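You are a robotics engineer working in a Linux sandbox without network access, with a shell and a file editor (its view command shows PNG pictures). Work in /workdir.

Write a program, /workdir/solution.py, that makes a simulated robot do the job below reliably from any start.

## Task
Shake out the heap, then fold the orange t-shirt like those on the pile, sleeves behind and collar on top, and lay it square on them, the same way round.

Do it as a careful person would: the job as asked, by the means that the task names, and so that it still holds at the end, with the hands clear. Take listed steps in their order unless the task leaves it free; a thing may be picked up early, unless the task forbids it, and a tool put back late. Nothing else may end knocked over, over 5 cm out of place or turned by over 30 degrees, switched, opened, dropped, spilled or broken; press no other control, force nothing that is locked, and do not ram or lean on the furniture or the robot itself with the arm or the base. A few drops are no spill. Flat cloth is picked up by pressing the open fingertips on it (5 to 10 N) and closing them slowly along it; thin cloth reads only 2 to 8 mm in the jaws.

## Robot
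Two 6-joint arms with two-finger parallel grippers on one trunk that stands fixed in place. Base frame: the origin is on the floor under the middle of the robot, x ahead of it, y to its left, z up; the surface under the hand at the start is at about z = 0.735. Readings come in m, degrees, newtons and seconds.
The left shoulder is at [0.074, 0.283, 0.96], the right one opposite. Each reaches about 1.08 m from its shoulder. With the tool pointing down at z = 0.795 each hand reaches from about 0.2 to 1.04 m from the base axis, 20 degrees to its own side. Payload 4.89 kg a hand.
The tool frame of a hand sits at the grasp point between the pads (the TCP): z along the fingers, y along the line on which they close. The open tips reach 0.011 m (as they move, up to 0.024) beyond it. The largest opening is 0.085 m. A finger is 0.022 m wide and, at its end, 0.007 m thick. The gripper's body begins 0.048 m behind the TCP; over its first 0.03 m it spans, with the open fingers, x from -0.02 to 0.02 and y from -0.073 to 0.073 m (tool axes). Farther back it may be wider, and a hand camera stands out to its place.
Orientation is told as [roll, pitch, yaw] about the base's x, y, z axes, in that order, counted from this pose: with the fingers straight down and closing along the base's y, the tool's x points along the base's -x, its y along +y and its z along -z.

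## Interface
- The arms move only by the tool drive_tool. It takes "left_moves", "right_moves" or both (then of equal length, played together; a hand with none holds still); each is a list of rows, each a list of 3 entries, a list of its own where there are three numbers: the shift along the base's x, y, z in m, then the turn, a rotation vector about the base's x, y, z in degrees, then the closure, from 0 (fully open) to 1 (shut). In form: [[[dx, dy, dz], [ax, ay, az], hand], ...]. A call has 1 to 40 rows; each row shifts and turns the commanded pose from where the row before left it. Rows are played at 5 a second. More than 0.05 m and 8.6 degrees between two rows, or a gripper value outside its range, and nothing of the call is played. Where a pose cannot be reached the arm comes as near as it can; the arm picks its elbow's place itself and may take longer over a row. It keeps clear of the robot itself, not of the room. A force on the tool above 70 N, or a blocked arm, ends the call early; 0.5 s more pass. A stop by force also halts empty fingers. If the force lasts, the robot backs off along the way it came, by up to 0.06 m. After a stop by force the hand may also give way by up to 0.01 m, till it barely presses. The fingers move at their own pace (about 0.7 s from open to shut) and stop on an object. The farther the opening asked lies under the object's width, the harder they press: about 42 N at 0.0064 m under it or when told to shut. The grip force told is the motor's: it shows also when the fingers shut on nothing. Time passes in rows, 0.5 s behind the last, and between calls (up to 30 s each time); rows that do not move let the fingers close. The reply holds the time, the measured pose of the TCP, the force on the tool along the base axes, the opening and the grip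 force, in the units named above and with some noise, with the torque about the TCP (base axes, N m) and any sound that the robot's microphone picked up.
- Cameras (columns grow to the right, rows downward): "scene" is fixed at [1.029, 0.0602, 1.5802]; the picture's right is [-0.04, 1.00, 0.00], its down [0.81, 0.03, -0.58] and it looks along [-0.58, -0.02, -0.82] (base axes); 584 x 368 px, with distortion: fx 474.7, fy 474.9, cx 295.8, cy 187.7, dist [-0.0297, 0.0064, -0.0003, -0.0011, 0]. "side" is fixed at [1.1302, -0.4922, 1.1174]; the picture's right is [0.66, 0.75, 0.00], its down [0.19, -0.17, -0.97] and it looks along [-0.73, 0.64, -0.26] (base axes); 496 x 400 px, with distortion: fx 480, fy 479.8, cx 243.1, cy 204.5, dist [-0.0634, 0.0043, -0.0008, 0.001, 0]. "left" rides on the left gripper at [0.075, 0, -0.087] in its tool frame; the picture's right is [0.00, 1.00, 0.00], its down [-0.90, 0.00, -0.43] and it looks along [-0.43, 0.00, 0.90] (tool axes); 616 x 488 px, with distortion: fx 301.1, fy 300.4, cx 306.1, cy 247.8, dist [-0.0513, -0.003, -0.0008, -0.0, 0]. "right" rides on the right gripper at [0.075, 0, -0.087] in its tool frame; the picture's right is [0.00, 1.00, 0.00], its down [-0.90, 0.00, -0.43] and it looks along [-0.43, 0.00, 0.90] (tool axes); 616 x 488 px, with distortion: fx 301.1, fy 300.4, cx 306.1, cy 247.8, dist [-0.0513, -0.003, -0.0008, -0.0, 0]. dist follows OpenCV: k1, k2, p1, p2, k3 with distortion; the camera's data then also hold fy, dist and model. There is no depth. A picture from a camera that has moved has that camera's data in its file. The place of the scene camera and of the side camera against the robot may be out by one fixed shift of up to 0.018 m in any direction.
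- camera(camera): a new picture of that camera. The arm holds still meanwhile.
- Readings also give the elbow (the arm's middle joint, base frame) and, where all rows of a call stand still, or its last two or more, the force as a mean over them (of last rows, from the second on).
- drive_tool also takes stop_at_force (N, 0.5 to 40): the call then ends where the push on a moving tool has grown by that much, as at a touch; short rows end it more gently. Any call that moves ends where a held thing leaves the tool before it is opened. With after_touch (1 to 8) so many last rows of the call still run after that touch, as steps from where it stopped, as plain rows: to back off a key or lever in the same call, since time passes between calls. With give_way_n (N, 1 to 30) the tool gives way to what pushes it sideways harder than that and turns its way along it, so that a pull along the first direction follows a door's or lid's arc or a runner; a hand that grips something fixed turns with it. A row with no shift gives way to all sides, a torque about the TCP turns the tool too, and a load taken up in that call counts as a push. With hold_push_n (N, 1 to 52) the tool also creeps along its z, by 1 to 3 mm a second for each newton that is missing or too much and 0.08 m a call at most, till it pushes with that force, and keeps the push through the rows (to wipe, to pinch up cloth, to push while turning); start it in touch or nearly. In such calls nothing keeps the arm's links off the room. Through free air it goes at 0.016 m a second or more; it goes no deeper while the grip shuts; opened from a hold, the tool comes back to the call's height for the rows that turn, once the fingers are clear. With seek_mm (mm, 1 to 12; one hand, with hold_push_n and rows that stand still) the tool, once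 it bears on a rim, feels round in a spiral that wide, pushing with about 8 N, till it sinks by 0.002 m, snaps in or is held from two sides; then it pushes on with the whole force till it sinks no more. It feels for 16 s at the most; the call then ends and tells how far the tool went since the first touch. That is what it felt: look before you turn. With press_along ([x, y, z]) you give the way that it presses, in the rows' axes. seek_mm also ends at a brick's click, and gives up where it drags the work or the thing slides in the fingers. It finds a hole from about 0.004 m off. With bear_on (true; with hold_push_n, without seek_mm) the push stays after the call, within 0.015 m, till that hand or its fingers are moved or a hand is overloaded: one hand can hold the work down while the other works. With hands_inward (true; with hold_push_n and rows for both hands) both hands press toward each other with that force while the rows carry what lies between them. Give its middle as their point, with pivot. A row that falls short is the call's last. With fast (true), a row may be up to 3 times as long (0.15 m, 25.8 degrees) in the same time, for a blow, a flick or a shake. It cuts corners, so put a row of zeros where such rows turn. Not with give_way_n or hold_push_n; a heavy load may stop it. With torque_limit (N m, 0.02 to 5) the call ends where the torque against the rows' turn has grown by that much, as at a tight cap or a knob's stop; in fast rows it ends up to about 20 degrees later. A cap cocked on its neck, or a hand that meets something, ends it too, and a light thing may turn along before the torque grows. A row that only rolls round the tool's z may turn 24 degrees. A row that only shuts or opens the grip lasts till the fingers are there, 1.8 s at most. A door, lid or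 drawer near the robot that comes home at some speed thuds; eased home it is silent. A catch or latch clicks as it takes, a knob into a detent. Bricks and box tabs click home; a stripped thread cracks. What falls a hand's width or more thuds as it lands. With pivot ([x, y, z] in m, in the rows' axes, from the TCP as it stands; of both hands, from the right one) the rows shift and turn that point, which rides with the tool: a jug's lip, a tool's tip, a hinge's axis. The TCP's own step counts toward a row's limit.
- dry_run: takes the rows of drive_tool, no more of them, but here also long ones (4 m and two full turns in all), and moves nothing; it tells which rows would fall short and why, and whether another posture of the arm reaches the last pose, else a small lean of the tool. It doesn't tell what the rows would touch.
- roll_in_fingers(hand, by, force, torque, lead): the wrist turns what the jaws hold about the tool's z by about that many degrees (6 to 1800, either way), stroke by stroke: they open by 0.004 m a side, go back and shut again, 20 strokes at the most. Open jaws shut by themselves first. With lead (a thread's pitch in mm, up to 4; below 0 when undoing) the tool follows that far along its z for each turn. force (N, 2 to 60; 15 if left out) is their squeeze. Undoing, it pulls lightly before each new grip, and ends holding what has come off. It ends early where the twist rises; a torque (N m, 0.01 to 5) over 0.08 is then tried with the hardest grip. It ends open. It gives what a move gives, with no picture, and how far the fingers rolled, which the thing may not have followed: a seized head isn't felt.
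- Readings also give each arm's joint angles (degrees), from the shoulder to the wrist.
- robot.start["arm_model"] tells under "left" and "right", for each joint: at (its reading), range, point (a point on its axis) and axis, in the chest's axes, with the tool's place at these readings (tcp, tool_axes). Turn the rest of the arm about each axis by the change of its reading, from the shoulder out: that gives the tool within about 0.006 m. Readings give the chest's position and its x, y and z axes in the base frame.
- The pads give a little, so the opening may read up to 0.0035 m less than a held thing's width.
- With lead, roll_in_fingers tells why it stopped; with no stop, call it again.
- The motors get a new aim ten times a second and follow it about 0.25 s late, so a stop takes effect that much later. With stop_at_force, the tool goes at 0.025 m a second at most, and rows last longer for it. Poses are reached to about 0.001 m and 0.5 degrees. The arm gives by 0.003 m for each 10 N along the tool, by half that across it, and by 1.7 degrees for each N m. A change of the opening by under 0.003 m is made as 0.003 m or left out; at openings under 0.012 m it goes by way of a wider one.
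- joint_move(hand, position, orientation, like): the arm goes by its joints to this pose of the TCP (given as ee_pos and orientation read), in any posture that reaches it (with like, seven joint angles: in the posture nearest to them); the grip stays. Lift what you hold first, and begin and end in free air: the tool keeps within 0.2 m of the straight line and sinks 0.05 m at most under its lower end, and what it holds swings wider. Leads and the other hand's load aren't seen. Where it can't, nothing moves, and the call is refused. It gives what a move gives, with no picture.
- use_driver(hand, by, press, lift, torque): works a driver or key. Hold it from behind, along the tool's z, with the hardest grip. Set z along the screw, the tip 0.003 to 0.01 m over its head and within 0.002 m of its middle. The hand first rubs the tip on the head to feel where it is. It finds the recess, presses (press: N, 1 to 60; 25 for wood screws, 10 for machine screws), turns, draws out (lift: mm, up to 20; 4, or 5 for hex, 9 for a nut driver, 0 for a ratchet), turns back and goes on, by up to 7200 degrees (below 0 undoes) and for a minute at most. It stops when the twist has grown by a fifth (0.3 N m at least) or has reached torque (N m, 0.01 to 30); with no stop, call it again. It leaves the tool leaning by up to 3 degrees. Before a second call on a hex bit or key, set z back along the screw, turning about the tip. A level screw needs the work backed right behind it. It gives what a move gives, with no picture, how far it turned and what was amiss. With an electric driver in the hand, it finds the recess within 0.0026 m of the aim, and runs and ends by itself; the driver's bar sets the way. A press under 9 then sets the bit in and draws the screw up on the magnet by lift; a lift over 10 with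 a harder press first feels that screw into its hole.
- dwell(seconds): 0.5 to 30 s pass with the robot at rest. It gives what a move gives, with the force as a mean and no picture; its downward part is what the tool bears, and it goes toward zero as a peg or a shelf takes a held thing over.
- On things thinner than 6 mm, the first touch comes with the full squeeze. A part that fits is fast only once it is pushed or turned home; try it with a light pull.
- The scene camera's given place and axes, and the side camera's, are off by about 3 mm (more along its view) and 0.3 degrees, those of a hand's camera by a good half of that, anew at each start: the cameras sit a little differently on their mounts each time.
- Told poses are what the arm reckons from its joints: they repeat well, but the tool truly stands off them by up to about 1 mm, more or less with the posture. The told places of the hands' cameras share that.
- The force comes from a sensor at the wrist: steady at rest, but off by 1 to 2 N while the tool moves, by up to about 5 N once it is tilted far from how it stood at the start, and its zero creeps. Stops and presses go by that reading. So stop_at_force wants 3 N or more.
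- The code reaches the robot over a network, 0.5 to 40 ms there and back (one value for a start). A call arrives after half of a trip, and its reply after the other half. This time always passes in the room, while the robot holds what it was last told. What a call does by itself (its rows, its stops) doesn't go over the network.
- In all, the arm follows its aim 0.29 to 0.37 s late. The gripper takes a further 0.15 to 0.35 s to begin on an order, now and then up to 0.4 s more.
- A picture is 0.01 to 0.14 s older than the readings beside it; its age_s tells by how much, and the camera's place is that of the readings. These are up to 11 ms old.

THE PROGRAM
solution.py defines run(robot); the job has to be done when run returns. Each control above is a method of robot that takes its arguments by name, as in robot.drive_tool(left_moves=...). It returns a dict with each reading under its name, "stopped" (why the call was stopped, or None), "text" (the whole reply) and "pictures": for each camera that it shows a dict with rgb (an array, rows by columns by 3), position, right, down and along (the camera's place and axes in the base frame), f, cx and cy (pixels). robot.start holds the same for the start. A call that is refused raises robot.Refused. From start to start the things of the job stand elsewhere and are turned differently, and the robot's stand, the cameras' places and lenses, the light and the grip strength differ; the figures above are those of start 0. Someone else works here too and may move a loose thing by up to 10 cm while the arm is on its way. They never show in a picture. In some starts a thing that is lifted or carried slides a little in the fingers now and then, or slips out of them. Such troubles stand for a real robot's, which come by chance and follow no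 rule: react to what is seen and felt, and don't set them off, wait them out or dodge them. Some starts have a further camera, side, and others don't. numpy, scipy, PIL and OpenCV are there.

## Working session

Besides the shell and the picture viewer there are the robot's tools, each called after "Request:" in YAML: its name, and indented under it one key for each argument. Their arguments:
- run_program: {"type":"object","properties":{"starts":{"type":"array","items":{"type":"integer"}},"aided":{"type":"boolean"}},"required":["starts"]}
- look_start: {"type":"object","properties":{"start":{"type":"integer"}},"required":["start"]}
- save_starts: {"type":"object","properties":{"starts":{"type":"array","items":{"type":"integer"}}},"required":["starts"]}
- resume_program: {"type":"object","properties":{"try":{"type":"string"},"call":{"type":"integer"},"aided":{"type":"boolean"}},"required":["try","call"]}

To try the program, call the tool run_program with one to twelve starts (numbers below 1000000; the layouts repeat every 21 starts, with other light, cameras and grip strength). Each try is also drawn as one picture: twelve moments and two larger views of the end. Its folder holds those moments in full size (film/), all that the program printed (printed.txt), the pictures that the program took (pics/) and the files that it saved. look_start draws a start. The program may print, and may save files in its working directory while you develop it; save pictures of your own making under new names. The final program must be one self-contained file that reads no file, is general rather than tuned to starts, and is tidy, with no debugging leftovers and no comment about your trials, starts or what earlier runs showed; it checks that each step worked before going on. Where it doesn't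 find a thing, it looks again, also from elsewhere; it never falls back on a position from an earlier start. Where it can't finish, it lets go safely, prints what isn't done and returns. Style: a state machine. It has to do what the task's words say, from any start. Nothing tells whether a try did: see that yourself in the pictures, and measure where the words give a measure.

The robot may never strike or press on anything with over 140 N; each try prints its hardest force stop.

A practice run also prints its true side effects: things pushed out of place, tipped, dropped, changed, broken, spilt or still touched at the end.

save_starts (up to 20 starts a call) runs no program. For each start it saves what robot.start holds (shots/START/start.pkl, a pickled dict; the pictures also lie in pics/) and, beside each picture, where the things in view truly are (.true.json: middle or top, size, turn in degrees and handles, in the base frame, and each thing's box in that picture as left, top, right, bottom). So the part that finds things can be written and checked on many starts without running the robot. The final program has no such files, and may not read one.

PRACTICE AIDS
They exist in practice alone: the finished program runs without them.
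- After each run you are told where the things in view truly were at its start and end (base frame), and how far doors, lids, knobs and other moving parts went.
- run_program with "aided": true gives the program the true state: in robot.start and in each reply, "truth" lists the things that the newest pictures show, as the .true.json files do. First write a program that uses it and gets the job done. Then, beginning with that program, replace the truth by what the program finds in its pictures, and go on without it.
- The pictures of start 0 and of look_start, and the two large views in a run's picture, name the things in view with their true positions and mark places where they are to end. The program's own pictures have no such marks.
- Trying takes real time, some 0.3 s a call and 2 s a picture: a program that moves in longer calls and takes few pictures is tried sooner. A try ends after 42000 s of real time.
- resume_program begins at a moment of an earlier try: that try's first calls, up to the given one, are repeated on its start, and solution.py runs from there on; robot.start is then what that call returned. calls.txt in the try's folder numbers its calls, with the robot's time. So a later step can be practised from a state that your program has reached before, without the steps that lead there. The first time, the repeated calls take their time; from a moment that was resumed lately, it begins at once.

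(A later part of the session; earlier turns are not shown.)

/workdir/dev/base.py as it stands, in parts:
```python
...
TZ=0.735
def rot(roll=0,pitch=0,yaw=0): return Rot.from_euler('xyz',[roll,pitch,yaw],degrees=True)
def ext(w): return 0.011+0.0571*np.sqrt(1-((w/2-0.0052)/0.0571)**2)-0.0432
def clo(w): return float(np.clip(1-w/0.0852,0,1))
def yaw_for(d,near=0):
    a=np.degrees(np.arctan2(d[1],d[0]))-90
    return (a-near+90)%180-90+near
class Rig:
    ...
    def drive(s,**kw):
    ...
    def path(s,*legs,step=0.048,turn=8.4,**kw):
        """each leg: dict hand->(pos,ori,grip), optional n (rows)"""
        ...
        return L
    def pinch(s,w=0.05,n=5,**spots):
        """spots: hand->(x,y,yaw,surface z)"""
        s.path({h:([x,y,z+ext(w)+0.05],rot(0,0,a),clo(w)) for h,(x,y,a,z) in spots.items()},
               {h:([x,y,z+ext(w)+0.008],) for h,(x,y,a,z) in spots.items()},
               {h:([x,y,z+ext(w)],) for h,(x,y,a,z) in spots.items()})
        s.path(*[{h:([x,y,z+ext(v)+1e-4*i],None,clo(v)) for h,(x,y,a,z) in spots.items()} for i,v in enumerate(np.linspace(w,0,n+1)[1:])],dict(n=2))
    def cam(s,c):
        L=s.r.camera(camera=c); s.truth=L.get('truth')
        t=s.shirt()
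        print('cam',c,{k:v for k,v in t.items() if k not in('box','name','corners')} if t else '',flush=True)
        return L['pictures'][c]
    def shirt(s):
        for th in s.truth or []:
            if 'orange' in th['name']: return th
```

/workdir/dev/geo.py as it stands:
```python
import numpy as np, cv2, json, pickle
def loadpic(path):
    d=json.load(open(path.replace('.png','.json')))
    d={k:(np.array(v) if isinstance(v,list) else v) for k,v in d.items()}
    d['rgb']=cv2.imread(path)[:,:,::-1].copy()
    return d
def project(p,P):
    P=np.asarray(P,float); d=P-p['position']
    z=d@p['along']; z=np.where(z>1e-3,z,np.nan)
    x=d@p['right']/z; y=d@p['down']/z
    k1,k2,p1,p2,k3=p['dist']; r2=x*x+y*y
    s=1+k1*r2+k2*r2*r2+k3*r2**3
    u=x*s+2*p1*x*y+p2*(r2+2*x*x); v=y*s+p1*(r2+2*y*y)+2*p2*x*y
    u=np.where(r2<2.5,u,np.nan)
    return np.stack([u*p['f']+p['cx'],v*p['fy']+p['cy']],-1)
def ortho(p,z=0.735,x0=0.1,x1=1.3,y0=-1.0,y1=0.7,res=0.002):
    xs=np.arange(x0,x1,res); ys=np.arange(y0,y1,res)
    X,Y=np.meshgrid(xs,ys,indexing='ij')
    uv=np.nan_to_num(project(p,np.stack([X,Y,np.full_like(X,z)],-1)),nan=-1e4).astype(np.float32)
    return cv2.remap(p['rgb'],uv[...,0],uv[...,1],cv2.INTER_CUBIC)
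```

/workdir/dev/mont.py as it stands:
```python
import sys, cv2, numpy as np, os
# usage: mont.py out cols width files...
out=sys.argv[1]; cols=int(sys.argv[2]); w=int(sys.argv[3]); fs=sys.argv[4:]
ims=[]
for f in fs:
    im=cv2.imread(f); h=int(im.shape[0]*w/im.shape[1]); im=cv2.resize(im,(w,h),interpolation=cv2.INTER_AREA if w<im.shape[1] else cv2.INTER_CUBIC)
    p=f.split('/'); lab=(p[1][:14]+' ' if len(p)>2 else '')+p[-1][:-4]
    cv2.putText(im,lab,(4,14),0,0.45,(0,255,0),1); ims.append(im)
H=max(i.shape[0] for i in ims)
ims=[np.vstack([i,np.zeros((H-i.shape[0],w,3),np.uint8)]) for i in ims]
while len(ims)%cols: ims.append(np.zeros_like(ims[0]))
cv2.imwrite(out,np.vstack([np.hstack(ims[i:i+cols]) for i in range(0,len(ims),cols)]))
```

View /workdir/dev/o.png

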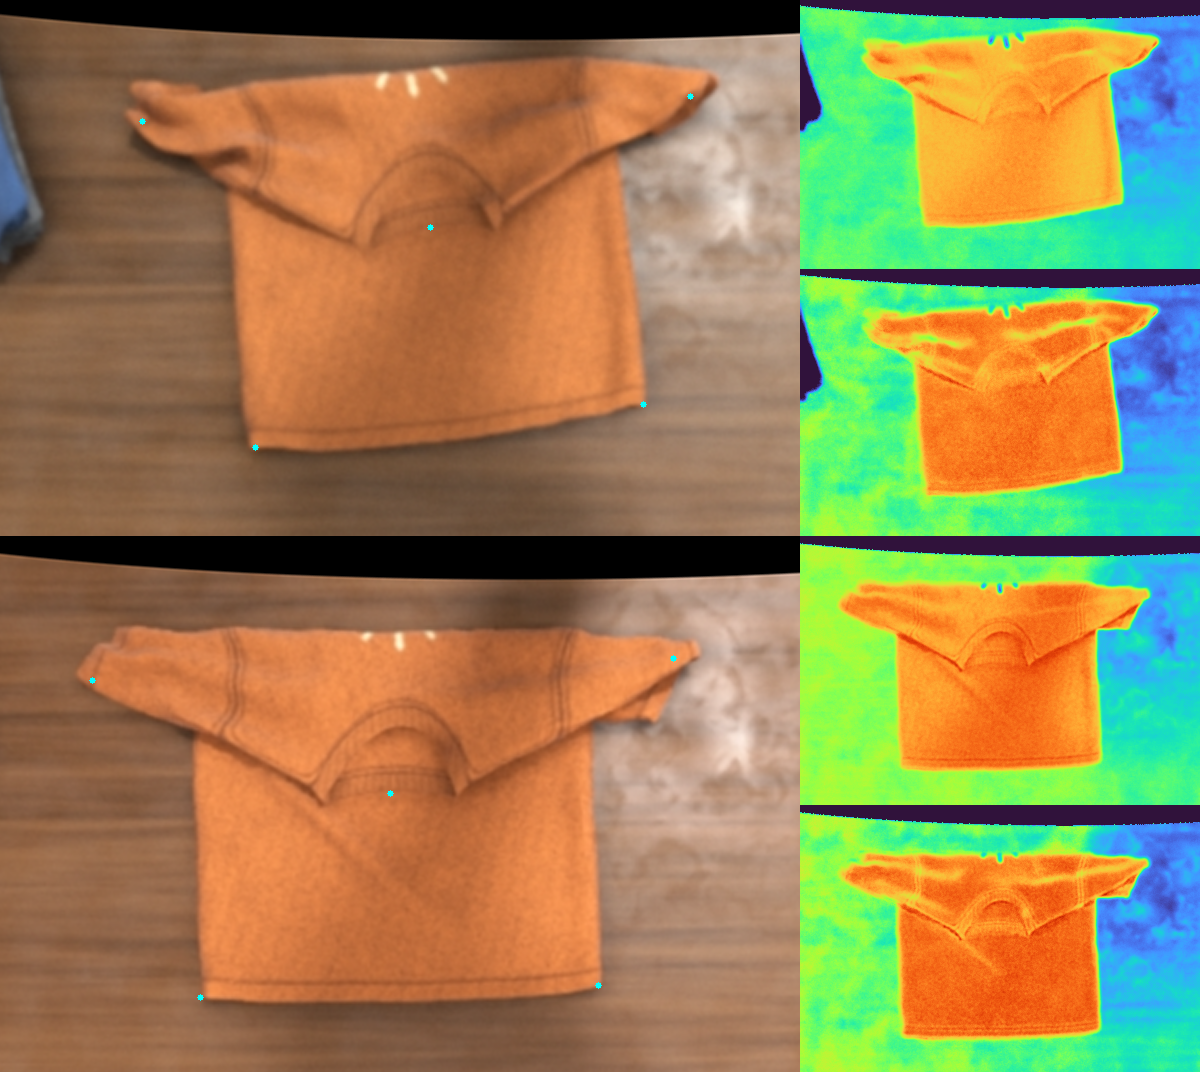

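```bash
cd /workdir; cat > dev/e3.py <<'E'
def run(robot):
    g=Rig(robot); t=g.shirt()
    L=np.array(t['own_corners'][0][:2]); R=np.array(t['own_corners'][1][:2])
    v=(L-R)/np.linalg.norm(L-R); u=np.array([v[1],-v[0]]); W=np.linalg.norm(L-R)
    pl=L-0.016*u-0.010*v; pr=R-0.016*u+0.010*v; a=yaw_for(v); w=0.04; z=TZ+ext(w)
    g.path(dict(left=([*pl,0.82],rot(0,0,a),clo(w)),right=([*pr,0.82],rot(0,0,a),clo(w))),dict(left=([*pl,z+.008],),right=([*pr,z+.008],)),dict(left=([*pl,z],),right=([*pr,z+0.001],)))
    g.drive(left_moves=[[[0,0,0.0005],[0,0,0],1]]*4,right_moves=[[[0,0,0.0005],[0,0,0],1]]*4)
    for i in range(4):
        if max(g.last['left_opening'],g.last['right_opening'])<0.008: break
        g.path(dict(left=(),right=(),n=2))
    g.cam('right')
    Y=0.1; w=0.30
    def both(x,z): return dict(left=([x,Y+w/2,z],rot(0,0,0)),right=([x,Y-w/2,z],rot(0,0,0)))
    g.path(both(0.45,1.0),both(0.36,1.27))
    g.cam('scene'); g.cam('side')
    g.path(both(0.36,1.27),both(0.46,1.27),both(0.32,1.27),both(0.46,1.27),both(0.32,1.27),dict(n=3),fast=True,step=0.15)
    g.cam('scene'); g.cam('side')
    g.path(both(0.32,1.2),both(0.40,1.12),both(0.60,0.92))
    g.cam('scene'); g.cam('side')
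    g.path(both(0.74,0.79),both(0.77,0.768))
    g.path(dict(left=(None,None,clo(.04)),right=(None,None,clo(.04))))
    g.path(dict(left=(g.p['left']+[0,0.01,0.06],),right=(g.p['right']+[0,-.01,0.06],)),dict(left=([0.64,0.1,1.17],rot(0,25,0),0),right=([0.55,-0.3,1.0],rot(0,0,0),0)))
    g.cam('left'); g.cam('scene')
E
cat dev/base.py dev/e3.py > solution.py
```

```text
(no output)
```

Request:
resume_program:
  try: "003_start6"
  call: 16
  aided: true

```text
start 6: the program ran to its end; ended at 54 s after 17 calls; force stops 0; side effects: none; picture: runs/004_start6/film.png
truly, at the start (base frame, m): orange t-shirt middle [0.52, 0.031, 0.767], its own corners (two of the hem, then the upper outer ends) [[0.523, 0.11, 0.736], [0.524, 0.037, 0.736], [0.417, -0.008, 0.736], [0.602, 0.078, 0.736]], the middle of its top edge [0.489, -0.05, 0.74], 21% lying open; folded blue t-shirt middle [0.371, -0.345, 0.766], turned -74.0 degrees; folded grey t-shirt middle [0.375, -0.345, 0.745], turned -75.0 degrees
truly, at the end (base frame, m): orange t-shirt middle [0.569, 0.103, 0.74], its own corners (two of the hem, then the upper outer ends) [[0.787, 0.264, 0.747], [0.793, -0.044, 0.737], [0.496, -0.091, 0.736], [0.491, 0.269, 0.746]], the middle of its top edge [0.37, 0.098, 0.737], 92% lying open; folded blue t-shirt middle [0.371, -0.345, 0.766], turned -74.0 degrees; folded grey t-shirt middle [0.375, -0.345, 0.745], turned -75.0 degrees
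 1.059], 'top_z': 1.264, 'own_corners': [[0.377, 0.249, 1.253], [0.373, -0.048, 1.245], [0.359, -0.087, 0.932], [0.36, 0.279, 0.96]], 'lies_open': 0.22, 'neck': [0.315, 0.104, 0.869]}
cam side {'centre': [0.332, 0.102, 1.059], 'top_z': 1.264, 'own_corners': [[0.377, 0.249, 1.253], [0.373, -0.048, 1.245], [0.36, -0.086, 0.932], [0.362, 0.278, 0.96]], 'lies_open': 0.22, 'neck': [0.317, 0.104, 0.869]}
t=44.3 r35 l[0.3202, 0.2482, 1.2689][-0.3, -0.2, 0.2] F[0.2, -5.3, -0.3] o0.0032 g43.1 r[0.3209, -0.0475, 1.2686][0.5, 0.1, 0.0] F[-0.1, 6.0, -0.3] o0.0032 g42.9
cam scene {'centre': [0.301, 0.105, 1.057], 'top_z': 1.264, 'own_corners': [[0.337, 0.249, 1.253], [0.334, -0.048, 1.245], [0.34, -0.057, 0.93], [0.331, 0.267, 0.955]], 'lies_open': 0.17, 'neck': [0.29, 0.105, 0.862]}
cam side {'centre': [0.305, 0.105, 1.056], 'top_z': 1.264, 'own_corners': [[0.337, 0.249, 1.253], [0.334, -0.048, 1.245], [0.347, -0.061, 0.931], [0.34, 0.27, 0.956]], 'lies_open': 0.16, 'neck': [0.298, 0.104, 0.862]}
t=47.3 r43 l[0.5993, 0.2479, 0.9189][-0.3, -0.1, 0.2] F[0.7, -5.7, 0.2] o0.0032 g43.1 r[0.6005, -0.0478, 0.9188][0.5, 0.1, 0.0] F[-0.2, 6.1, -0.4] o0.0032 g42.7
cam scene {'centre': [0.489, 0.105, 0.778], 'top_z': 0.914, 'own_corners': [[0.616, 0.249, 0.903], [0.613, -0.048, 0.896], [0.44, -0.076, 0.736], [0.447, 0.274, 0.746]], 'lies_open': 0.67, 'neck': [0.317, 0.108, 0.737]}
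cam side {'centre': [0.489, 0.105, 0.778], 'top_z': 0.914, 'own_corners': [[0.616, 0.249, 0.903], [0.613, -0.048, 0.896], [0.44, -0.076, 0.736], [0.447, 0.274, 0.746]], 'lies_open': 0.67, 'neck': [0.317, 0.108, 0.737]}
t=49.2 r29 l[0.769, 0.248, 0.767][-0.3, -0.2, 0.2] F[0.2, -5.2, 0.2] o0.0032 g43.1 r[0.7699, -0.0472, 0.7675][0.5, 0.1, 0.0] F[-0.3, 4.9, -0.3] o0.0032 g42.9
t=51.1 r24 l[0.7689, 0.2479, 0.7669][-0.5, -0.2, 0.2] F[0.0, -0.1, 0.2] o0.04 g0.1 r[0.7699, -0.0474, 0.7672][0.3, 0.0, 0.2] F[0.2, -0.2, 0.4] o0.04 g0.1
t=54.3 r7 l[0.6404, 0.099, 1.1699][0.2, 24.9, 0.1] F[1.0, 1.2, 0.4] o0.0848 g0.1 r[0.5504, -0.3, 0.9993][0.0, 0.1, -0.2] F[0.1, 0.3, 0.0] o0.0853 g0.0
cam left {'centre': [0.569, 0.103, 0.74], 'top_z': 0.767, 'own_corners': [[0.787, 0.264, 0.747], [0.793, -0.044, 0.737], [0.496, -0.091, 0.736], [0.491, 0.269, 0.746]], 'lies_open': 0.92, 'neck': [0.37, 0.098, 0.737]}
cam scene {'centre': [0.569, 0.103, 0.74], 'top_z': 0.767, 'own_corners': [[0.787, 0.264, 0.747], [0.793, -0.044, 0.737], [0.496, -0.091, 0.736], [0.491, 0.269, 0.746]], 'lies_open': 0.92, 'neck': [0.37, 0.098, 0.737]}
```

```bash
cd /workdir; ls runs; R=runs/$(ls runs | tail -1); cut -c1-250 $R/printed.txt | grep -v ^cam; python3 dev/mont.py dev/o.png 3 560 $(ls $R/pics/*.png | tail -9)
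```

```text
002_start0
003_start0
003_start2
003_start6
004_start6
t=36.3 r12 l[0.559, 0.2232, 0.7596][-0.3, 0.0, 6.4] F[0.1, 0.3, 5.3] o0.0405 g0.2 r[0.5911, -0.0674, 0.7599][0.2, 0.0, 6.2] F[-0.4, 0.5, 2.9] o0.0405 g0.5
t=38.6 r38 l[0.5591, 0.2215, 0.7612][-0.1, -0.2, 6.3] F[1.6, -5.1, 5.7] o0.0032 g43.0 r[0.5908, -0.0655, 0.7613][0.6, -0.1, 6.2] F[-0.3, 3.5, 3.6] o0.0032 g42.4
t=41.9 r53 l[0.3607, 0.2482, 1.2687][-0.3, -0.2, 0.2] F[0.4, -5.5, -1.0] o0.0032 g43.0 r[0.36, -0.0475, 1.2684][0.4, 0.0, 0.1] F[-0.5, 5.8, -0.3] o0.0032 g42.5
t=44.3 r35 l[0.3202, 0.2482, 1.2689][-0.3, -0.2, 0.2] F[0.2, -5.3, -0.3] o0.0032 g43.1 r[0.3209, -0.0475, 1.2686][0.5, 0.1, 0.0] F[-0.1, 6.0, -0.3] o0.0032 g42.9
t=47.3 r43 l[0.5993, 0.2479, 0.9189][-0.3, -0.1, 0.2] F[0.7, -5.7, 0.2] o0.0032 g43.1 r[0.6005, -0.0478, 0.9188][0.5, 0.1, 0.0] F[-0.2, 6.1, -0.4] o0.0032 g42.7
t=49.2 r29 l[0.769, 0.248, 0.767][-0.3, -0.2, 0.2] F[0.2, -5.2, 0.2] o0.0032 g43.1 r[0.7699, -0.0472, 0.7675][0.5, 0.1, 0.0] F[-0.3, 4.9, -0.3] o0.0032 g42.9
t=51.1 r24 l[0.7689, 0.2479, 0.7669][-0.5, -0.2, 0.2] F[0.0, -0.1, 0.2] o0.04 g0.1 r[0.7699, -0.0474, 0.7672][0.3, 0.0, 0.2] F[0.2, -0.2, 0.4] o0.04 g0.1
t=54.3 r7 l[0.6404, 0.099, 1.1699][0.2, 24.9, 0.1] F[1.0, 1.2, 0.4] o0.0848 g0.1 r[0.5504, -0.3, 0.9993][0.0, 0.1, -0.2] F[0.1, 0.3, 0.0] o0.0853 g0.0
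```

View /workdir/dev/o.png

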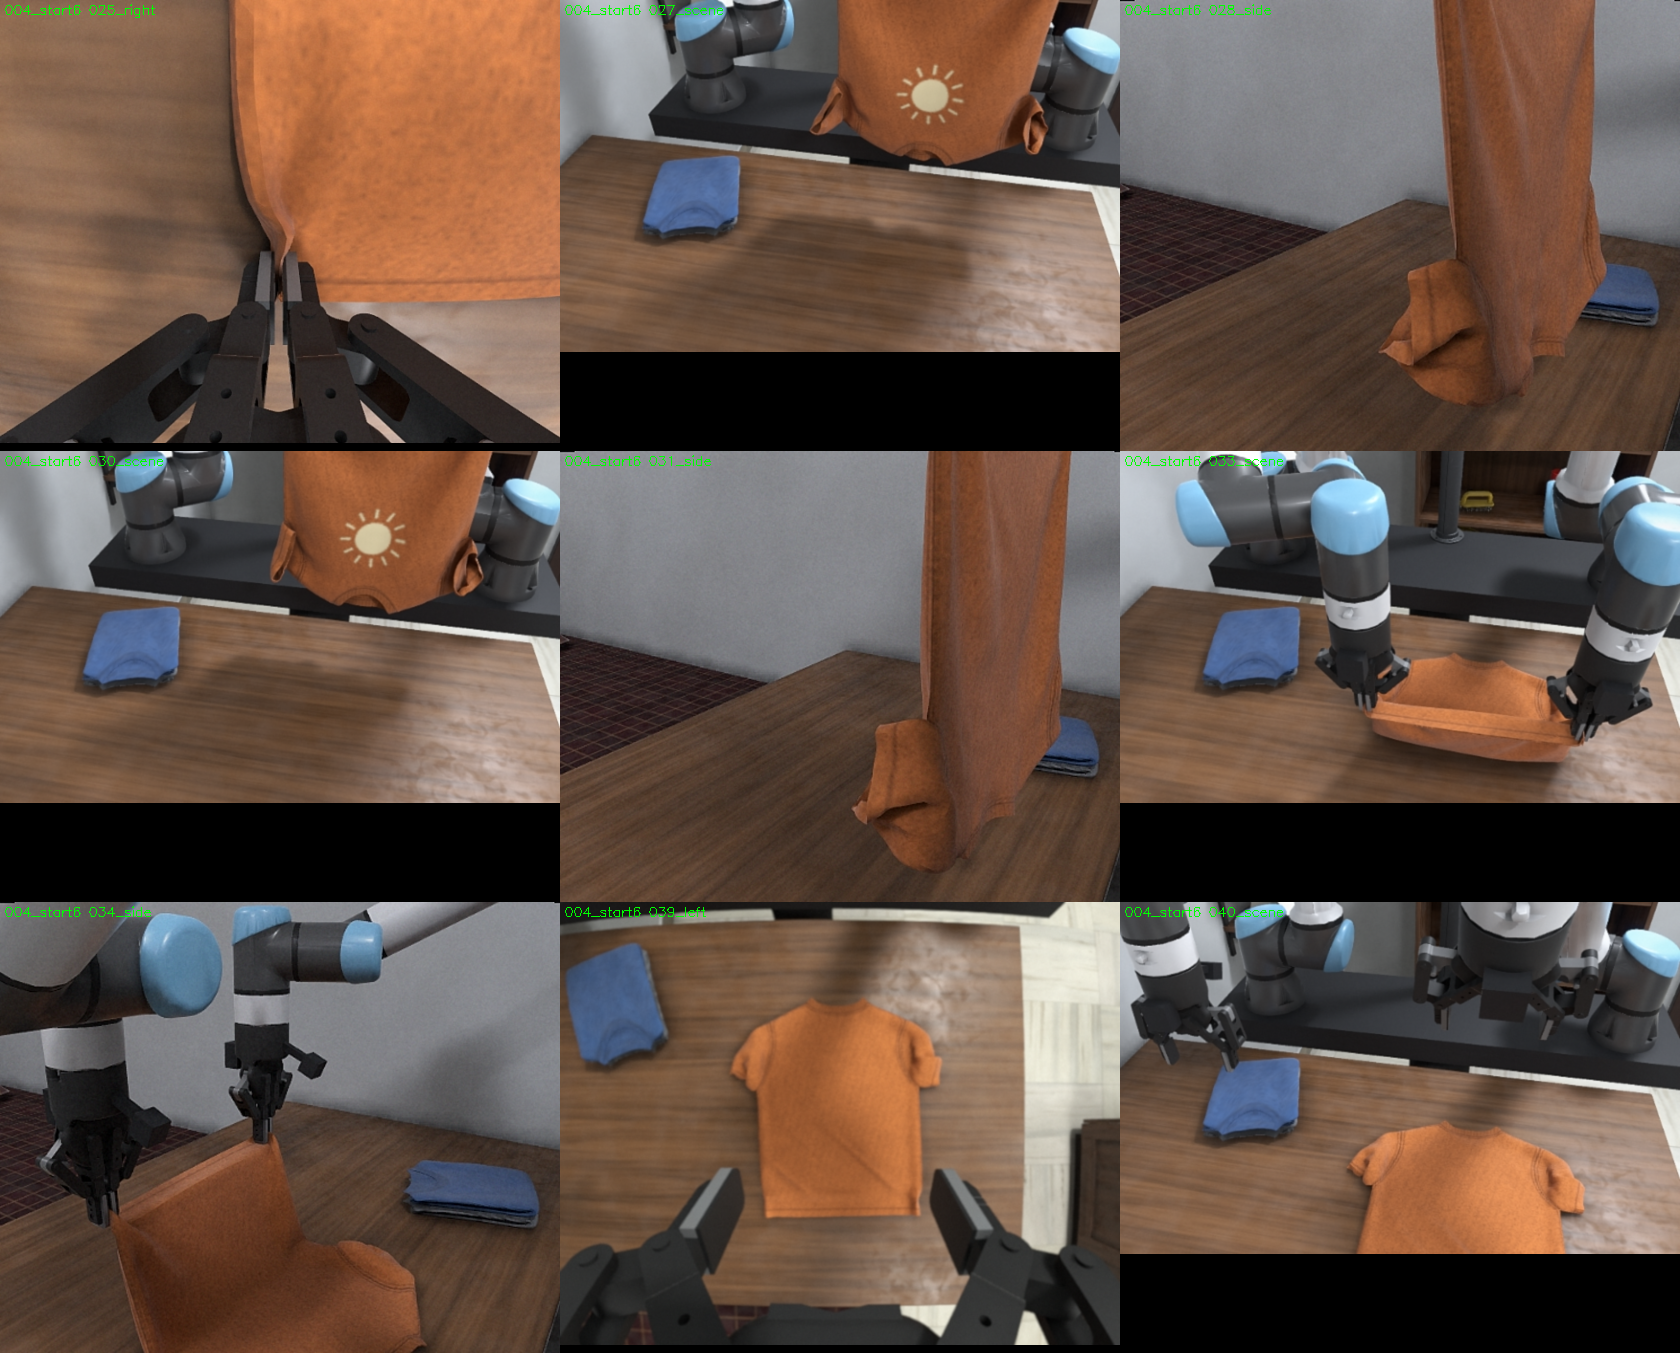

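```bash
cd /workdir; cat > dev/ov.py <<'E'
import sys; sys.path.insert(0,'dev')
from geo import *
# ov.py res x0 x1 y0 y1 z files...
r,x0,x1,y0,y1,z=map(float,sys.argv[1:7]); ims=[]
for f in sys.argv[7:]:
    im=ortho(loadpic(f),z,x0,x1,y0,y1,r).copy()
    for x in np.arange(np.ceil(x0*20)/20,x1,0.05):
        for y in np.arange(np.ceil(y0*20)/20,y1,0.05):
            cv2.circle(im,(int((y-y0)/r),int((x-x0)/r)),1,(0,255,255),-1)
        cv2.putText(im,'%.2f'%x,(0,int((x-x0)/r)+4),0,0.35,(0,255,0),1)
    for y in np.arange(np.ceil(y0*10)/10,y1,0.1): cv2.putText(im,'%.1f'%y,(int((y-y0)/r)-10,10),0,0.35,(0,255,0),1)
    ims.append(im)
c=max(1,1800//ims[0].shape[1])
c=min(c,len(ims))
while len(ims)%c: ims.append(ims[0]*0)
cv2.imwrite('dev/o.png',np.vstack([np.hstack(ims[i:i+c]) for i in range(0,len(ims),c)])[:,:,::-1])
E
python3 dev/ov.py 0.0007 0.33 0.83 -0.17 0.37 0.738 runs/004_start6/pics/039_left.png runs/004_start6/pics/040_scene.png; cat runs/004_start6/calls.txt | tail -3
```

```text
31 54.3 s drive_tool
32 54.3 s camera
33 54.4 s camera
```

View /workdir/dev/o.png

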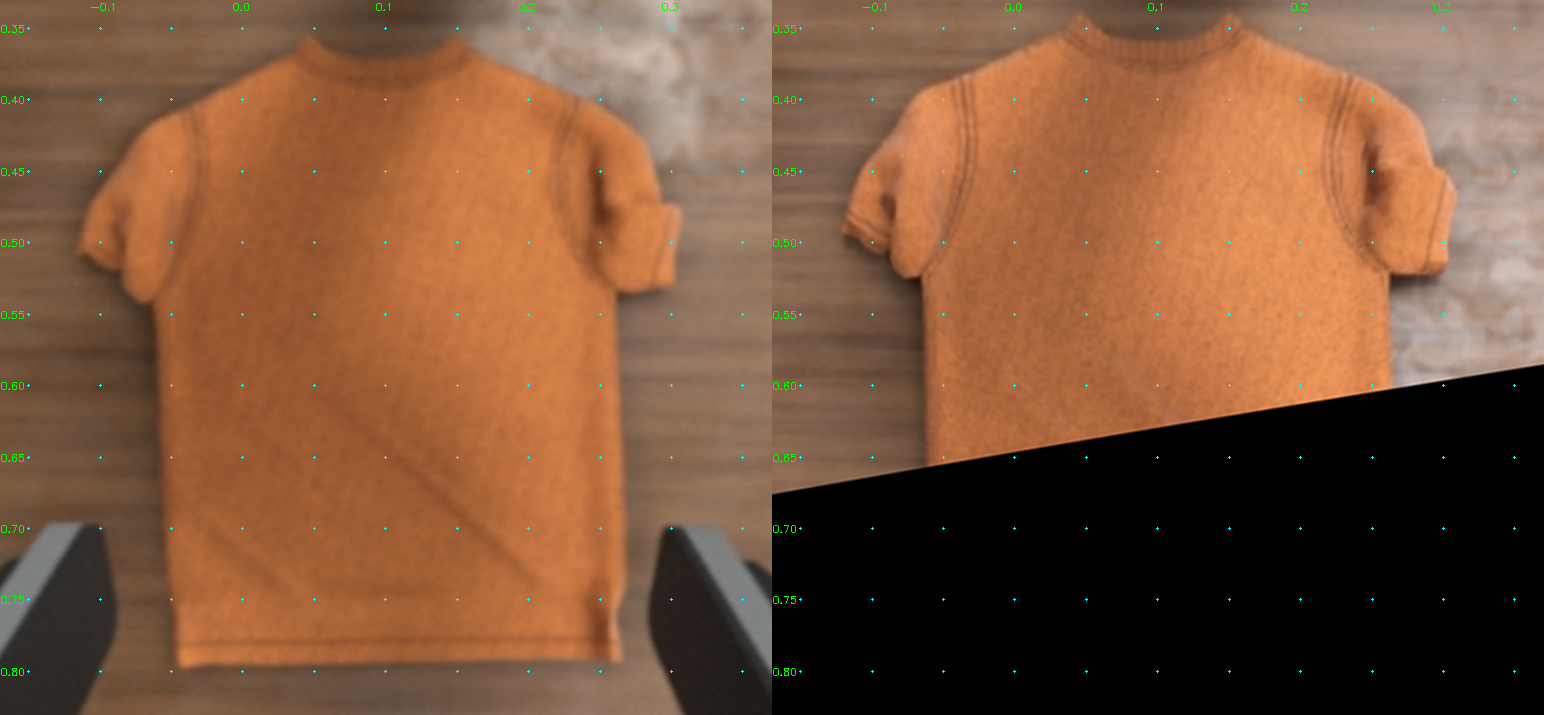

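```bash
cd /workdir; python3 - <<'E'
s=open('dev/base.py').read()
a=s.index('    def pinch'); b=s.index('    def cam')
s=s[:a]+'''    def pinch(s,w=0.04,dz=0.0,**spots):
        """spots: hand->(x,y,yaw)"""
        z=TZ+ext(w)+dz
        s.path({h:([x,y,z+0.06],rot(0,0,a),clo(w)) for h,(x,y,a) in spots.items()},
               {h:([x,y,z+0.008],) for h,(x,y,a) in spots.items()},
               {h:([x,y,z],) for h,(x,y,a) in spots.items()})
        s.drive(**{h+'_moves':[[[0,0,(ext(0)-ext(w))/4],[0,0,0],1]]*4 for h in spots})
        for i in range(4):
            if min(s.last[h+'_gripper_force'] for h in spots)>15: break
            s.path(dict({h:() for h in spots},n=2))
    def release(s,*hs,w=0.03,up=0.07):
        s.path({h:(s.p[h]+[0,0,.001],None,clo(w)) for h in hs},dict(n=2),{h:(s.p[h]+[0,0,up],) for h in hs})
    def arc(s,height,n=7,**goals):
        legs=[]; P=dict(s.p)
        for t in np.linspace(0,np.pi,n+1)[1:]:
            f=(1-np.cos(t))/2
            legs.append({h:(P[h]+(np.array(q)-P[h])*f+[0,0,height[h]*np.sin(t)],) for h,q in goals.items()})
        s.path(*legs)
    def look(s,x=0.62,y=0.1,z=1.15):
        s.path(dict(left=([x,y,z],rot(0,25,0),0),right=([0.55,-0.25,0.95],rot(0,0,0),clo(.04))))
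        return s.cam('left')
'''+s[b:]
open('dev/base.py','w').write(s)
E
cat > dev/e4.py <<'E'
def run(robot):
    g=Rig(robot); Y=0.105
    g.pinch(left=(0.492,0.296,0),right=(0.497,-0.103,15))
    g.path(dict(left=([0.485,0.31,0.79],),right=([0.49,-0.115,0.79],)),dict(left=([0.475,Y+0.24,0.77],rot(0,0,-15)),right=([0.475,Y-0.24,0.77],),step=0.02))
    g.release('left','right')
    g.look(); t=g.shirt(); C=np.array(t['own_corners'])
    # right side
    cuff=C[2]; hem=C[1]
    g.path(dict(right=([hem[0]-.02,hem[1],0.83],),left=([cuff[0],cuff[1]+.05,0.86],rot(0,0,0),clo(.04))))
    g.pinch(left=(cuff[0]+0.018,cuff[1]+0.0,20),right=(hem[0]-0.018,hem[1]+0.008,0))
    g.cam('scene')
    s=Y-g.p['left'][1]
    g.arc(dict(left=0.10,right=0.045),n=9,left=[g.p['left'][0],Y-(0.199-s),0.772],right=[g.p['right'][0],Y-0.047,0.772])
    g.cam('scene')
    g.release('left','right')
    g.look(); t=g.shirt(); C=np.array(t['own_corners'])
    cuff=C[3]; hem=C[0]
    g.path(dict(left=([hem[0]-.02,hem[1],0.86],rot(0,0,0),clo(.04))))
    g.path(dict(right=([cuff[0],cuff[1]-.05,0.86],rot(0,0,0),clo(.04))))
    g.pinch(right=(cuff[0]+0.018,cuff[1]+0.0,-20),left=(hem[0]-0.018,hem[1]-0.008,0))
    g.cam('scene')
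    s=g.p['right'][1]-Y
    g.arc(dict(right=0.10,left=0.045),n=9,right=[g.p['right'][0],Y+(0.199-s),0.778],left=[g.p['left'][0],Y+0.047,0.772])
    g.cam('scene')
    g.release('left','right')
    g.look(); g.cam('side')
E
cat dev/base.py dev/e4.py > solution.py; cat > dev/last.sh <<'E'
#!/bin/bash
# last.sh n cols width
cd /workdir; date; R=runs/$(ls runs | tail -1); echo $R; cut -c1-${W:-260} $R/printed.txt | grep -v ^cam; python3 dev/mont.py dev/o.png ${2:-3} ${3:-560} $(ls $R/pics/*.png | tail -${1:-9})
E
chmod +x dev/last.sh
```

```text
(no output)
```

Request:
resume_program:
  try: "004_start6"
  call: 33
  aided: true

```text
start 6: the program ran to its end; ended at 93 s after 26 calls; force stops 0; side effects: none; picture: runs/005_start6/film.png
truly, at the start (base frame, m): orange t-shirt middle [0.52, 0.031, 0.767], its own corners (two of the hem, then the upper outer ends) [[0.523, 0.11, 0.736], [0.524, 0.037, 0.736], [0.417, -0.008, 0.736], [0.602, 0.078, 0.736]], the middle of its top edge [0.489, -0.05, 0.74], 21% lying open; folded blue t-shirt middle [0.371, -0.345, 0.766], turned -74.0 degrees; folded grey t-shirt middle [0.375, -0.345, 0.745], turned -75.0 degrees
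truly, at the end (base frame, m): orange t-shirt middle [0.544, 0.103, 0.745], its own corners (two of the hem, then the upper outer ends) [[0.767, 0.141, 0.751], [0.725, -0.02, 0.737], [0.503, -0.057, 0.736], [0.498, 0.08, 0.764]], the middle of its top edge [0.37, 0.16, 0.737], 54% lying open; folded blue t-shirt middle [0.371, -0.345, 0.766], turned -74.0 degrees; folded grey t-shirt middle [0.375, -0.345, 0.745], turned -75.0 degrees
_z': 0.777, 'own_corners': [[0.765, 0.279, 0.742], [0.711, -0.035, 0.737], [0.504, -0.056, 0.736], [0.49, 0.341, 0.74]], 'lies_open': 0.81, 'neck': [0.369, 0.157, 0.737]}
t=74.1 r3 l[0.5101, -0.0098, 0.982][-0.2, 0.2, 8.3] F[-0.3, -0.1, -0.4] o0.03 g0.0 r[0.692, -0.0137, 0.9203][0.1, -0.2, 0.0] F[-0.1, 0.1, 0.0] o0.03 g0.1
t=76.1 r3 l[0.6206, 0.1009, 1.1507][0.1, 24.8, 0.1] F[0.3, 0.3, 0.8] o0.0853 g0.0 r[0.5495, -0.25, 0.9496][0.0, 0.2, 0.0] F[0.4, 0.8, 0.6] o0.04 g0.0
cam left {'centre': [0.539, 0.153, 0.741], 'top_z': 0.777, 'own_corners': [[0.765, 0.279, 0.742], [0.711, -0.035, 0.737], [0.504, -0.056, 0.736], [0.49, 0.341, 0.74]], 'lies_open': 0.81, 'neck': [0.369, 0.157, 0.737]}
t=78.5 r4 l[0.7448, 0.2803, 0.8609][0.1, -0.1, 0.2] F[0.3, -0.1, 0.3] o0.0405 g0.2
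t=81.6 r5 r[0.489, 0.2913, 0.859][-0.2, 0.3, 0.0] F[0.1, 0.2, 0.6] o0.04 g0.0
t=83.5 r12 l[0.7476, 0.2719, 0.7599][0.1, -0.3, 0.2] F[-0.9, 0.5, 3.8] o0.0405 g0.2 r[0.5077, 0.3413, 0.76][0.0, 0.1, -20.0] F[0.3, -0.1, 6.5] o0.04 g1.3
t=85.9 r58 l[0.7476, 0.2719, 0.7614][0.0, -0.4, 0.2] F[0.1, -1.1, 2.9] o0.0027 g43.2 r[0.5078, 0.3415, 0.7622][0.0, 0.2, -20.0] F[0.1, -0.4, 7.0] o0.0041 g42.6
cam scene {'centre': [0.543, 0.16, 0.741], 'top_z': 0.774, 'own_corners': [[0.766, 0.273, 0.745], [0.725, -0.02, 0.737], [0.504, -0.056, 0.736], [0.494, 0.349, 0.743]], 'lies_open': 0.81, 'neck': [0.373, 0.163, 0.739]}
t=88.6 r56 l[0.7471, 0.1529, 0.7723][0.1, -0.3, 0.2] F[0.0, 0.1, 0.8] o0.0027 g42.9 r[0.5074, 0.0684, 0.7782][0.0, 0.1, -20.0] F[0.2, 0.4, 0.4] o0.0041 g42.8
cam scene {'centre': [0.544, 0.103, 0.746], 'top_z': 0.783, 'own_corners': [[0.766, 0.154, 0.756], [0.725, -0.02, 0.737], [0.503, -0.057, 0.736], [0.495, 0.079, 0.758]], 'lies_open': 0.53, 'neck': [0.37, 0.16, 0.737]}
t=90.4 r25 l[0.7474, 0.1533, 0.8428][0.1, -0.3, 0.2] F[0.1, 0.1, -0.2] o0.03 g0.0 r[0.5073, 0.0684, 0.8479][0.0, 0.1, -20.0] F[-0.2, 0.3, 0.0] o0.03 g0.1
t=92.7 r11 l[0.6199, 0.1008, 1.1505][0.3, 24.6, 0.2] F[1.0, 0.6, 1.3] o0.0853 g0.0 r[0.5496, -0.2491, 0.9496][0.1, 0.3, 0.2] F[0.3, 0.5, 0.5] o0.04 g0.1
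cam left {'centre': [0.544, 0.103, 0.745], 'top_z': 0.79, 'own_corners': [[0.767, 0.141, 0.751], [0.725, -0.02, 0.737], [0.503, -0.057, 0.736], [0.498, 0.08, 0.764]], 'lies_open': 0.54, 'neck': [0.37, 0.16, 0.737]}
cam side {'centre': [0.544, 0.103, 0.745], 'top_z': 0.79, 'own_corners': [[0.767, 0.141, 0.751], [0.725, -0.02, 0.737], [0.503, -0.057, 0.736], [0.498, 0.08, 0.764]], 'lies_open': 0.54, 'neck': [0.37, 0.16, 0.737]}
```

```bash
/workdir/dev/last.sh 8 3 560
```

```text
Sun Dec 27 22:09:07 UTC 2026
runs/005_start6
t=57.6 r16 l[0.4917, 0.2958, 0.7615][-0.6, 0.0, 0.4] F[-0.3, -1.6, 11.4] o0.0408 g2.4 r[0.498, -0.1017, 0.7603][0.4, -0.2, 15.2] F[-1.0, -0.4, 7.2] o0.04 g0.5
t=59.7 r47 l[0.4927, 0.2962, 0.7637][-0.3, -0.2, 0.4] F[0.9, -1.7, 11.2] o0.0024 g43.0 r[0.4982, -0.1014, 0.7614][0.2, -0.5, 15.2] F[0.3, 1.7, 8.2] o0.0032 g42.9
t=61.2 r30 l[0.4738, 0.3434, 0.7695][-0.5, 0.2, -14.9] F[0.5, -8.0, 0.7] o0.0024 g43.0 r[0.4756, -0.1328, 0.7693][0.4, -0.3, 15.3] F[0.2, 7.8, 0.5] o0.0032 g43.2
t=63.0 r26 l[0.474, 0.3459, 0.8397][0.0, 0.3, -14.9] F[-0.3, -0.1, 0.1] o0.0305 g0.0 r[0.4752, -0.1347, 0.839][0.0, -0.2, 15.3] F[-0.2, 0.4, -0.2] o0.0305 g0.1
t=65.5 r5 l[0.6191, 0.1002, 1.1496][0.2, 24.9, 0.2] F[0.3, 0.4, 0.7] o0.0853 g0.1 r[0.5504, -0.2502, 0.9487][0.2, -0.2, 0.4] F[0.0, 0.4, -0.5] o0.0405 g0.2
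t=67.7 r4 l[0.5034, -0.0048, 0.8603][-0.2, 0.2, 0.2] F[0.3, -0.1, -0.1] o0.0405 g0.0 r[0.6912, -0.0346, 0.8292][0.0, 0.0, 0.0] F[0.0, 0.1, 0.0] o0.0405 g0.0
t=68.8 r2 l[0.5106, -0.0256, 0.8416][-0.1, 0.2, 8.3] F[-0.4, 0.2, 0.0] o0.0405 g0.0 r[0.6917, -0.0315, 0.8243][0.1, -0.2, 0.0] F[-0.2, 0.2, 0.6] o0.0405 g0.2 left hand out of reach, approached as far as the arm can: row 2 (row 2: the arm would meet the other a
t=70.9 r4 l[0.5106, -0.0258, 0.8434][-0.1, 0.2, 8.3] F[0.0, -0.2, -0.2] o0.0 g30.8 r[0.6916, -0.0317, 0.8261][0.1, -0.2, 0.0] F[-0.3, -0.2, 0.0] o0.0 g31.7
t=72.3 r3 l[0.5105, -0.0107, 0.9121][-0.2, 0.2, 8.3] F[-0.2, -0.2, -0.8] o0.0 g31.3 r[0.692, -0.0139, 0.8504][0.1, -0.2, 0.0] F[0.3, -0.5, 0.0] o0.0 g32.5 right hand out of reach, approached as far as the arm can: row 3 (row 3: the arm would meet the other arm
t=74.1 r3 l[0.5101, -0.0098, 0.982][-0.2, 0.2, 8.3] F[-0.3, -0.1, -0.4] o0.03 g0.0 r[0.692, -0.0137, 0.9203][0.1, -0.2, 0.0] F[-0.1, 0.1, 0.0] o0.03 g0.1
t=76.1 r3 l[0.6206, 0.1009, 1.1507][0.1, 24.8, 0.1] F[0.3, 0.3, 0.8] o0.0853 g0.0 r[0.5495, -0.25, 0.9496][0.0, 0.2, 0.0] F[0.4, 0.8, 0.6] o0.04 g0.0
t=78.5 r4 l[0.7448, 0.2803, 0.8609][0.1, -0.1, 0.2] F[0.3, -0.1, 0.3] o0.0405 g0.2
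t=81.6 r5 r[0.489, 0.2913, 0.859][-0.2, 0.3, 0.0] F[0.1, 0.2, 0.6] o0.04 g0.0
t=83.5 r12 l[0.7476, 0.2719, 0.7599][0.1, -0.3, 0.2] F[-0.9, 0.5, 3.8] o0.0405 g0.2 r[0.5077, 0.3413, 0.76][0.0, 0.1, -20.0] F[0.3, -0.1, 6.5] o0.04 g1.3
t=85.9 r58 l[0.7476, 0.2719, 0.7614][0.0, -0.4, 0.2] F[0.1, -1.1, 2.9] o0.0027 g43.2 r[0.5078, 0.3415, 0.7622][0.0, 0.2, -20.0] F[0.1, -0.4, 7.0] o0.0041 g42.6
t=88.6 r56 l[0.7471, 0.1529, 0.7723][0.1, -0.3, 0.2] F[0.0, 0.1, 0.8] o0.0027 g42.9 r[0.5074, 0.0684, 0.7782][0.0, 0.1, -20.0] F[0.2, 0.4, 0.4] o0.0041 g42.8
t=90.4 r25 l[0.7474, 0.1533, 0.8428][0.1, -0.3, 0.2] F[0.1, 0.1, -0.2] o0.03 g0.0 r[0.5073, 0.0684, 0.8479][0.0, 0.1, -20.0] F[-0.2, 0.3, 0.0] o0.03 g0.1
t=92.7 r11 l[0.6199, 0.1008, 1.1505][0.3, 24.6, 0.2] F[1.0, 0.6, 1.3] o0.0853 g0.0 r[0.5496, -0.2491, 0.9496][0.1, 0.3, 0.2] F[0.3, 0.5, 0.5] o0.04 g0.1
```

View /workdir/dev/o.png

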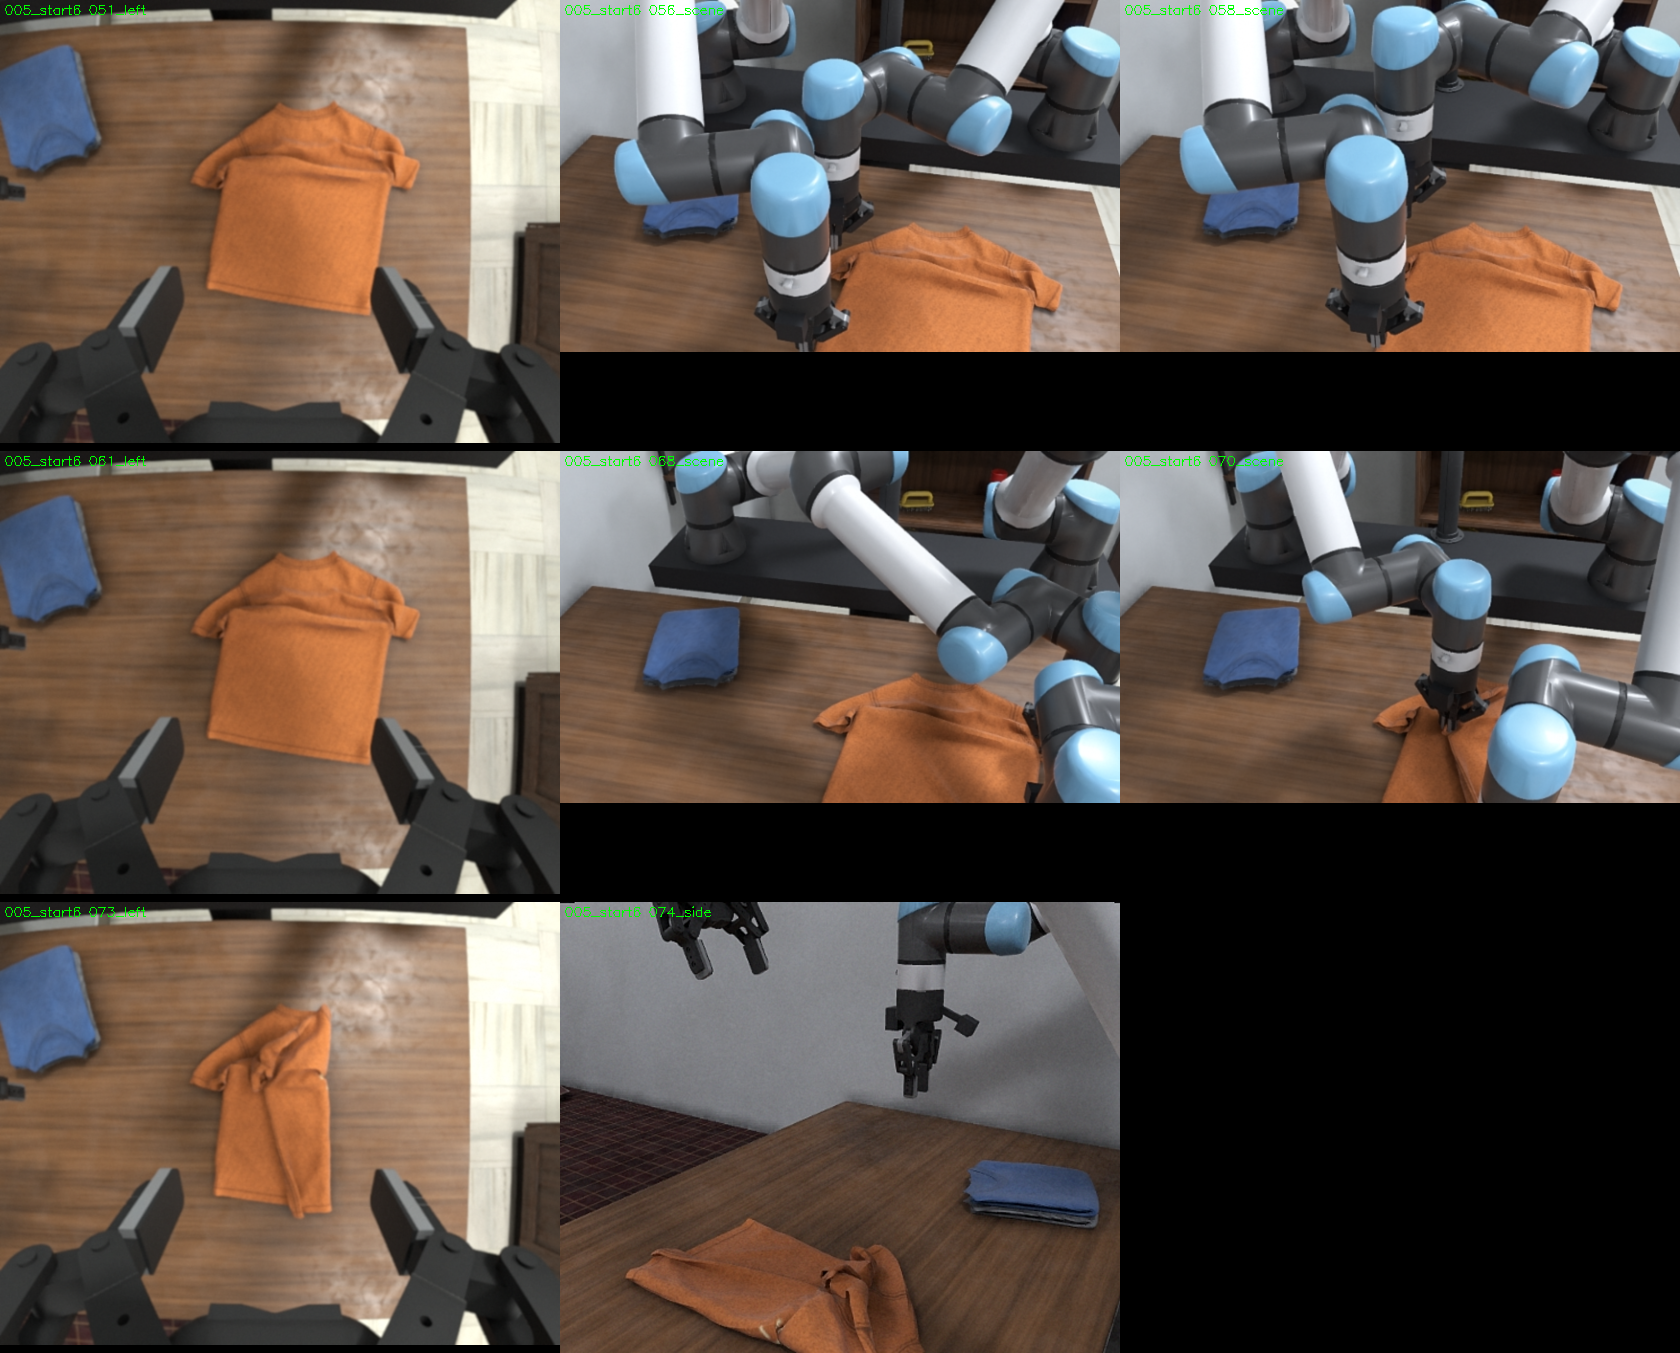

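```bash
cd /workdir; cat > dev/crop.py <<'E'
import sys, cv2, numpy as np
# crop.py cols size file:x,y,w ...
cols=int(sys.argv[1]); S=int(sys.argv[2]); ims=[]
for a in sys.argv[3:]:
    f,b=a.split(':'); x,y,w=map(int,b.split(','))
    im=cv2.copyMakeBorder(cv2.imread(f),300,300,300,300,0)[y-w//2+300:y+w//2+300,x-w//2+300:x+w//2+300]
    ims.append(cv2.resize(im,(S,S),interpolation=cv2.INTER_CUBIC))
while len(ims)%cols: ims.append(ims[0]*0)
cv2.imwrite('dev/o.png',np.vstack([np.hstack(ims[i:i+cols]) for i in range(0,len(ims),cols)]))
E
A=runs/004_start6/pics; B=runs/005_start6/pics; C=runs/003_start2/pics
python3 dev/crop.py 4 420 $A/027_scene.png:290,115,110 $A/027_scene.png:495,130,110 $A/028_side.png:290,300,160 $A/031_side.png:310,310,160 $B/056_scene.png:495,290,120 $B/068_scene.png:300,280,120 $B/074_side.png:290,330,160 $B/073_left.png:290,170,170 $C/012_side.png:220,40,110 $C/012_side.png:440,50,110 $C/019_scene.png:230,265,110 $C/019_scene.png:420,240,110
```

```text
(no output)
```

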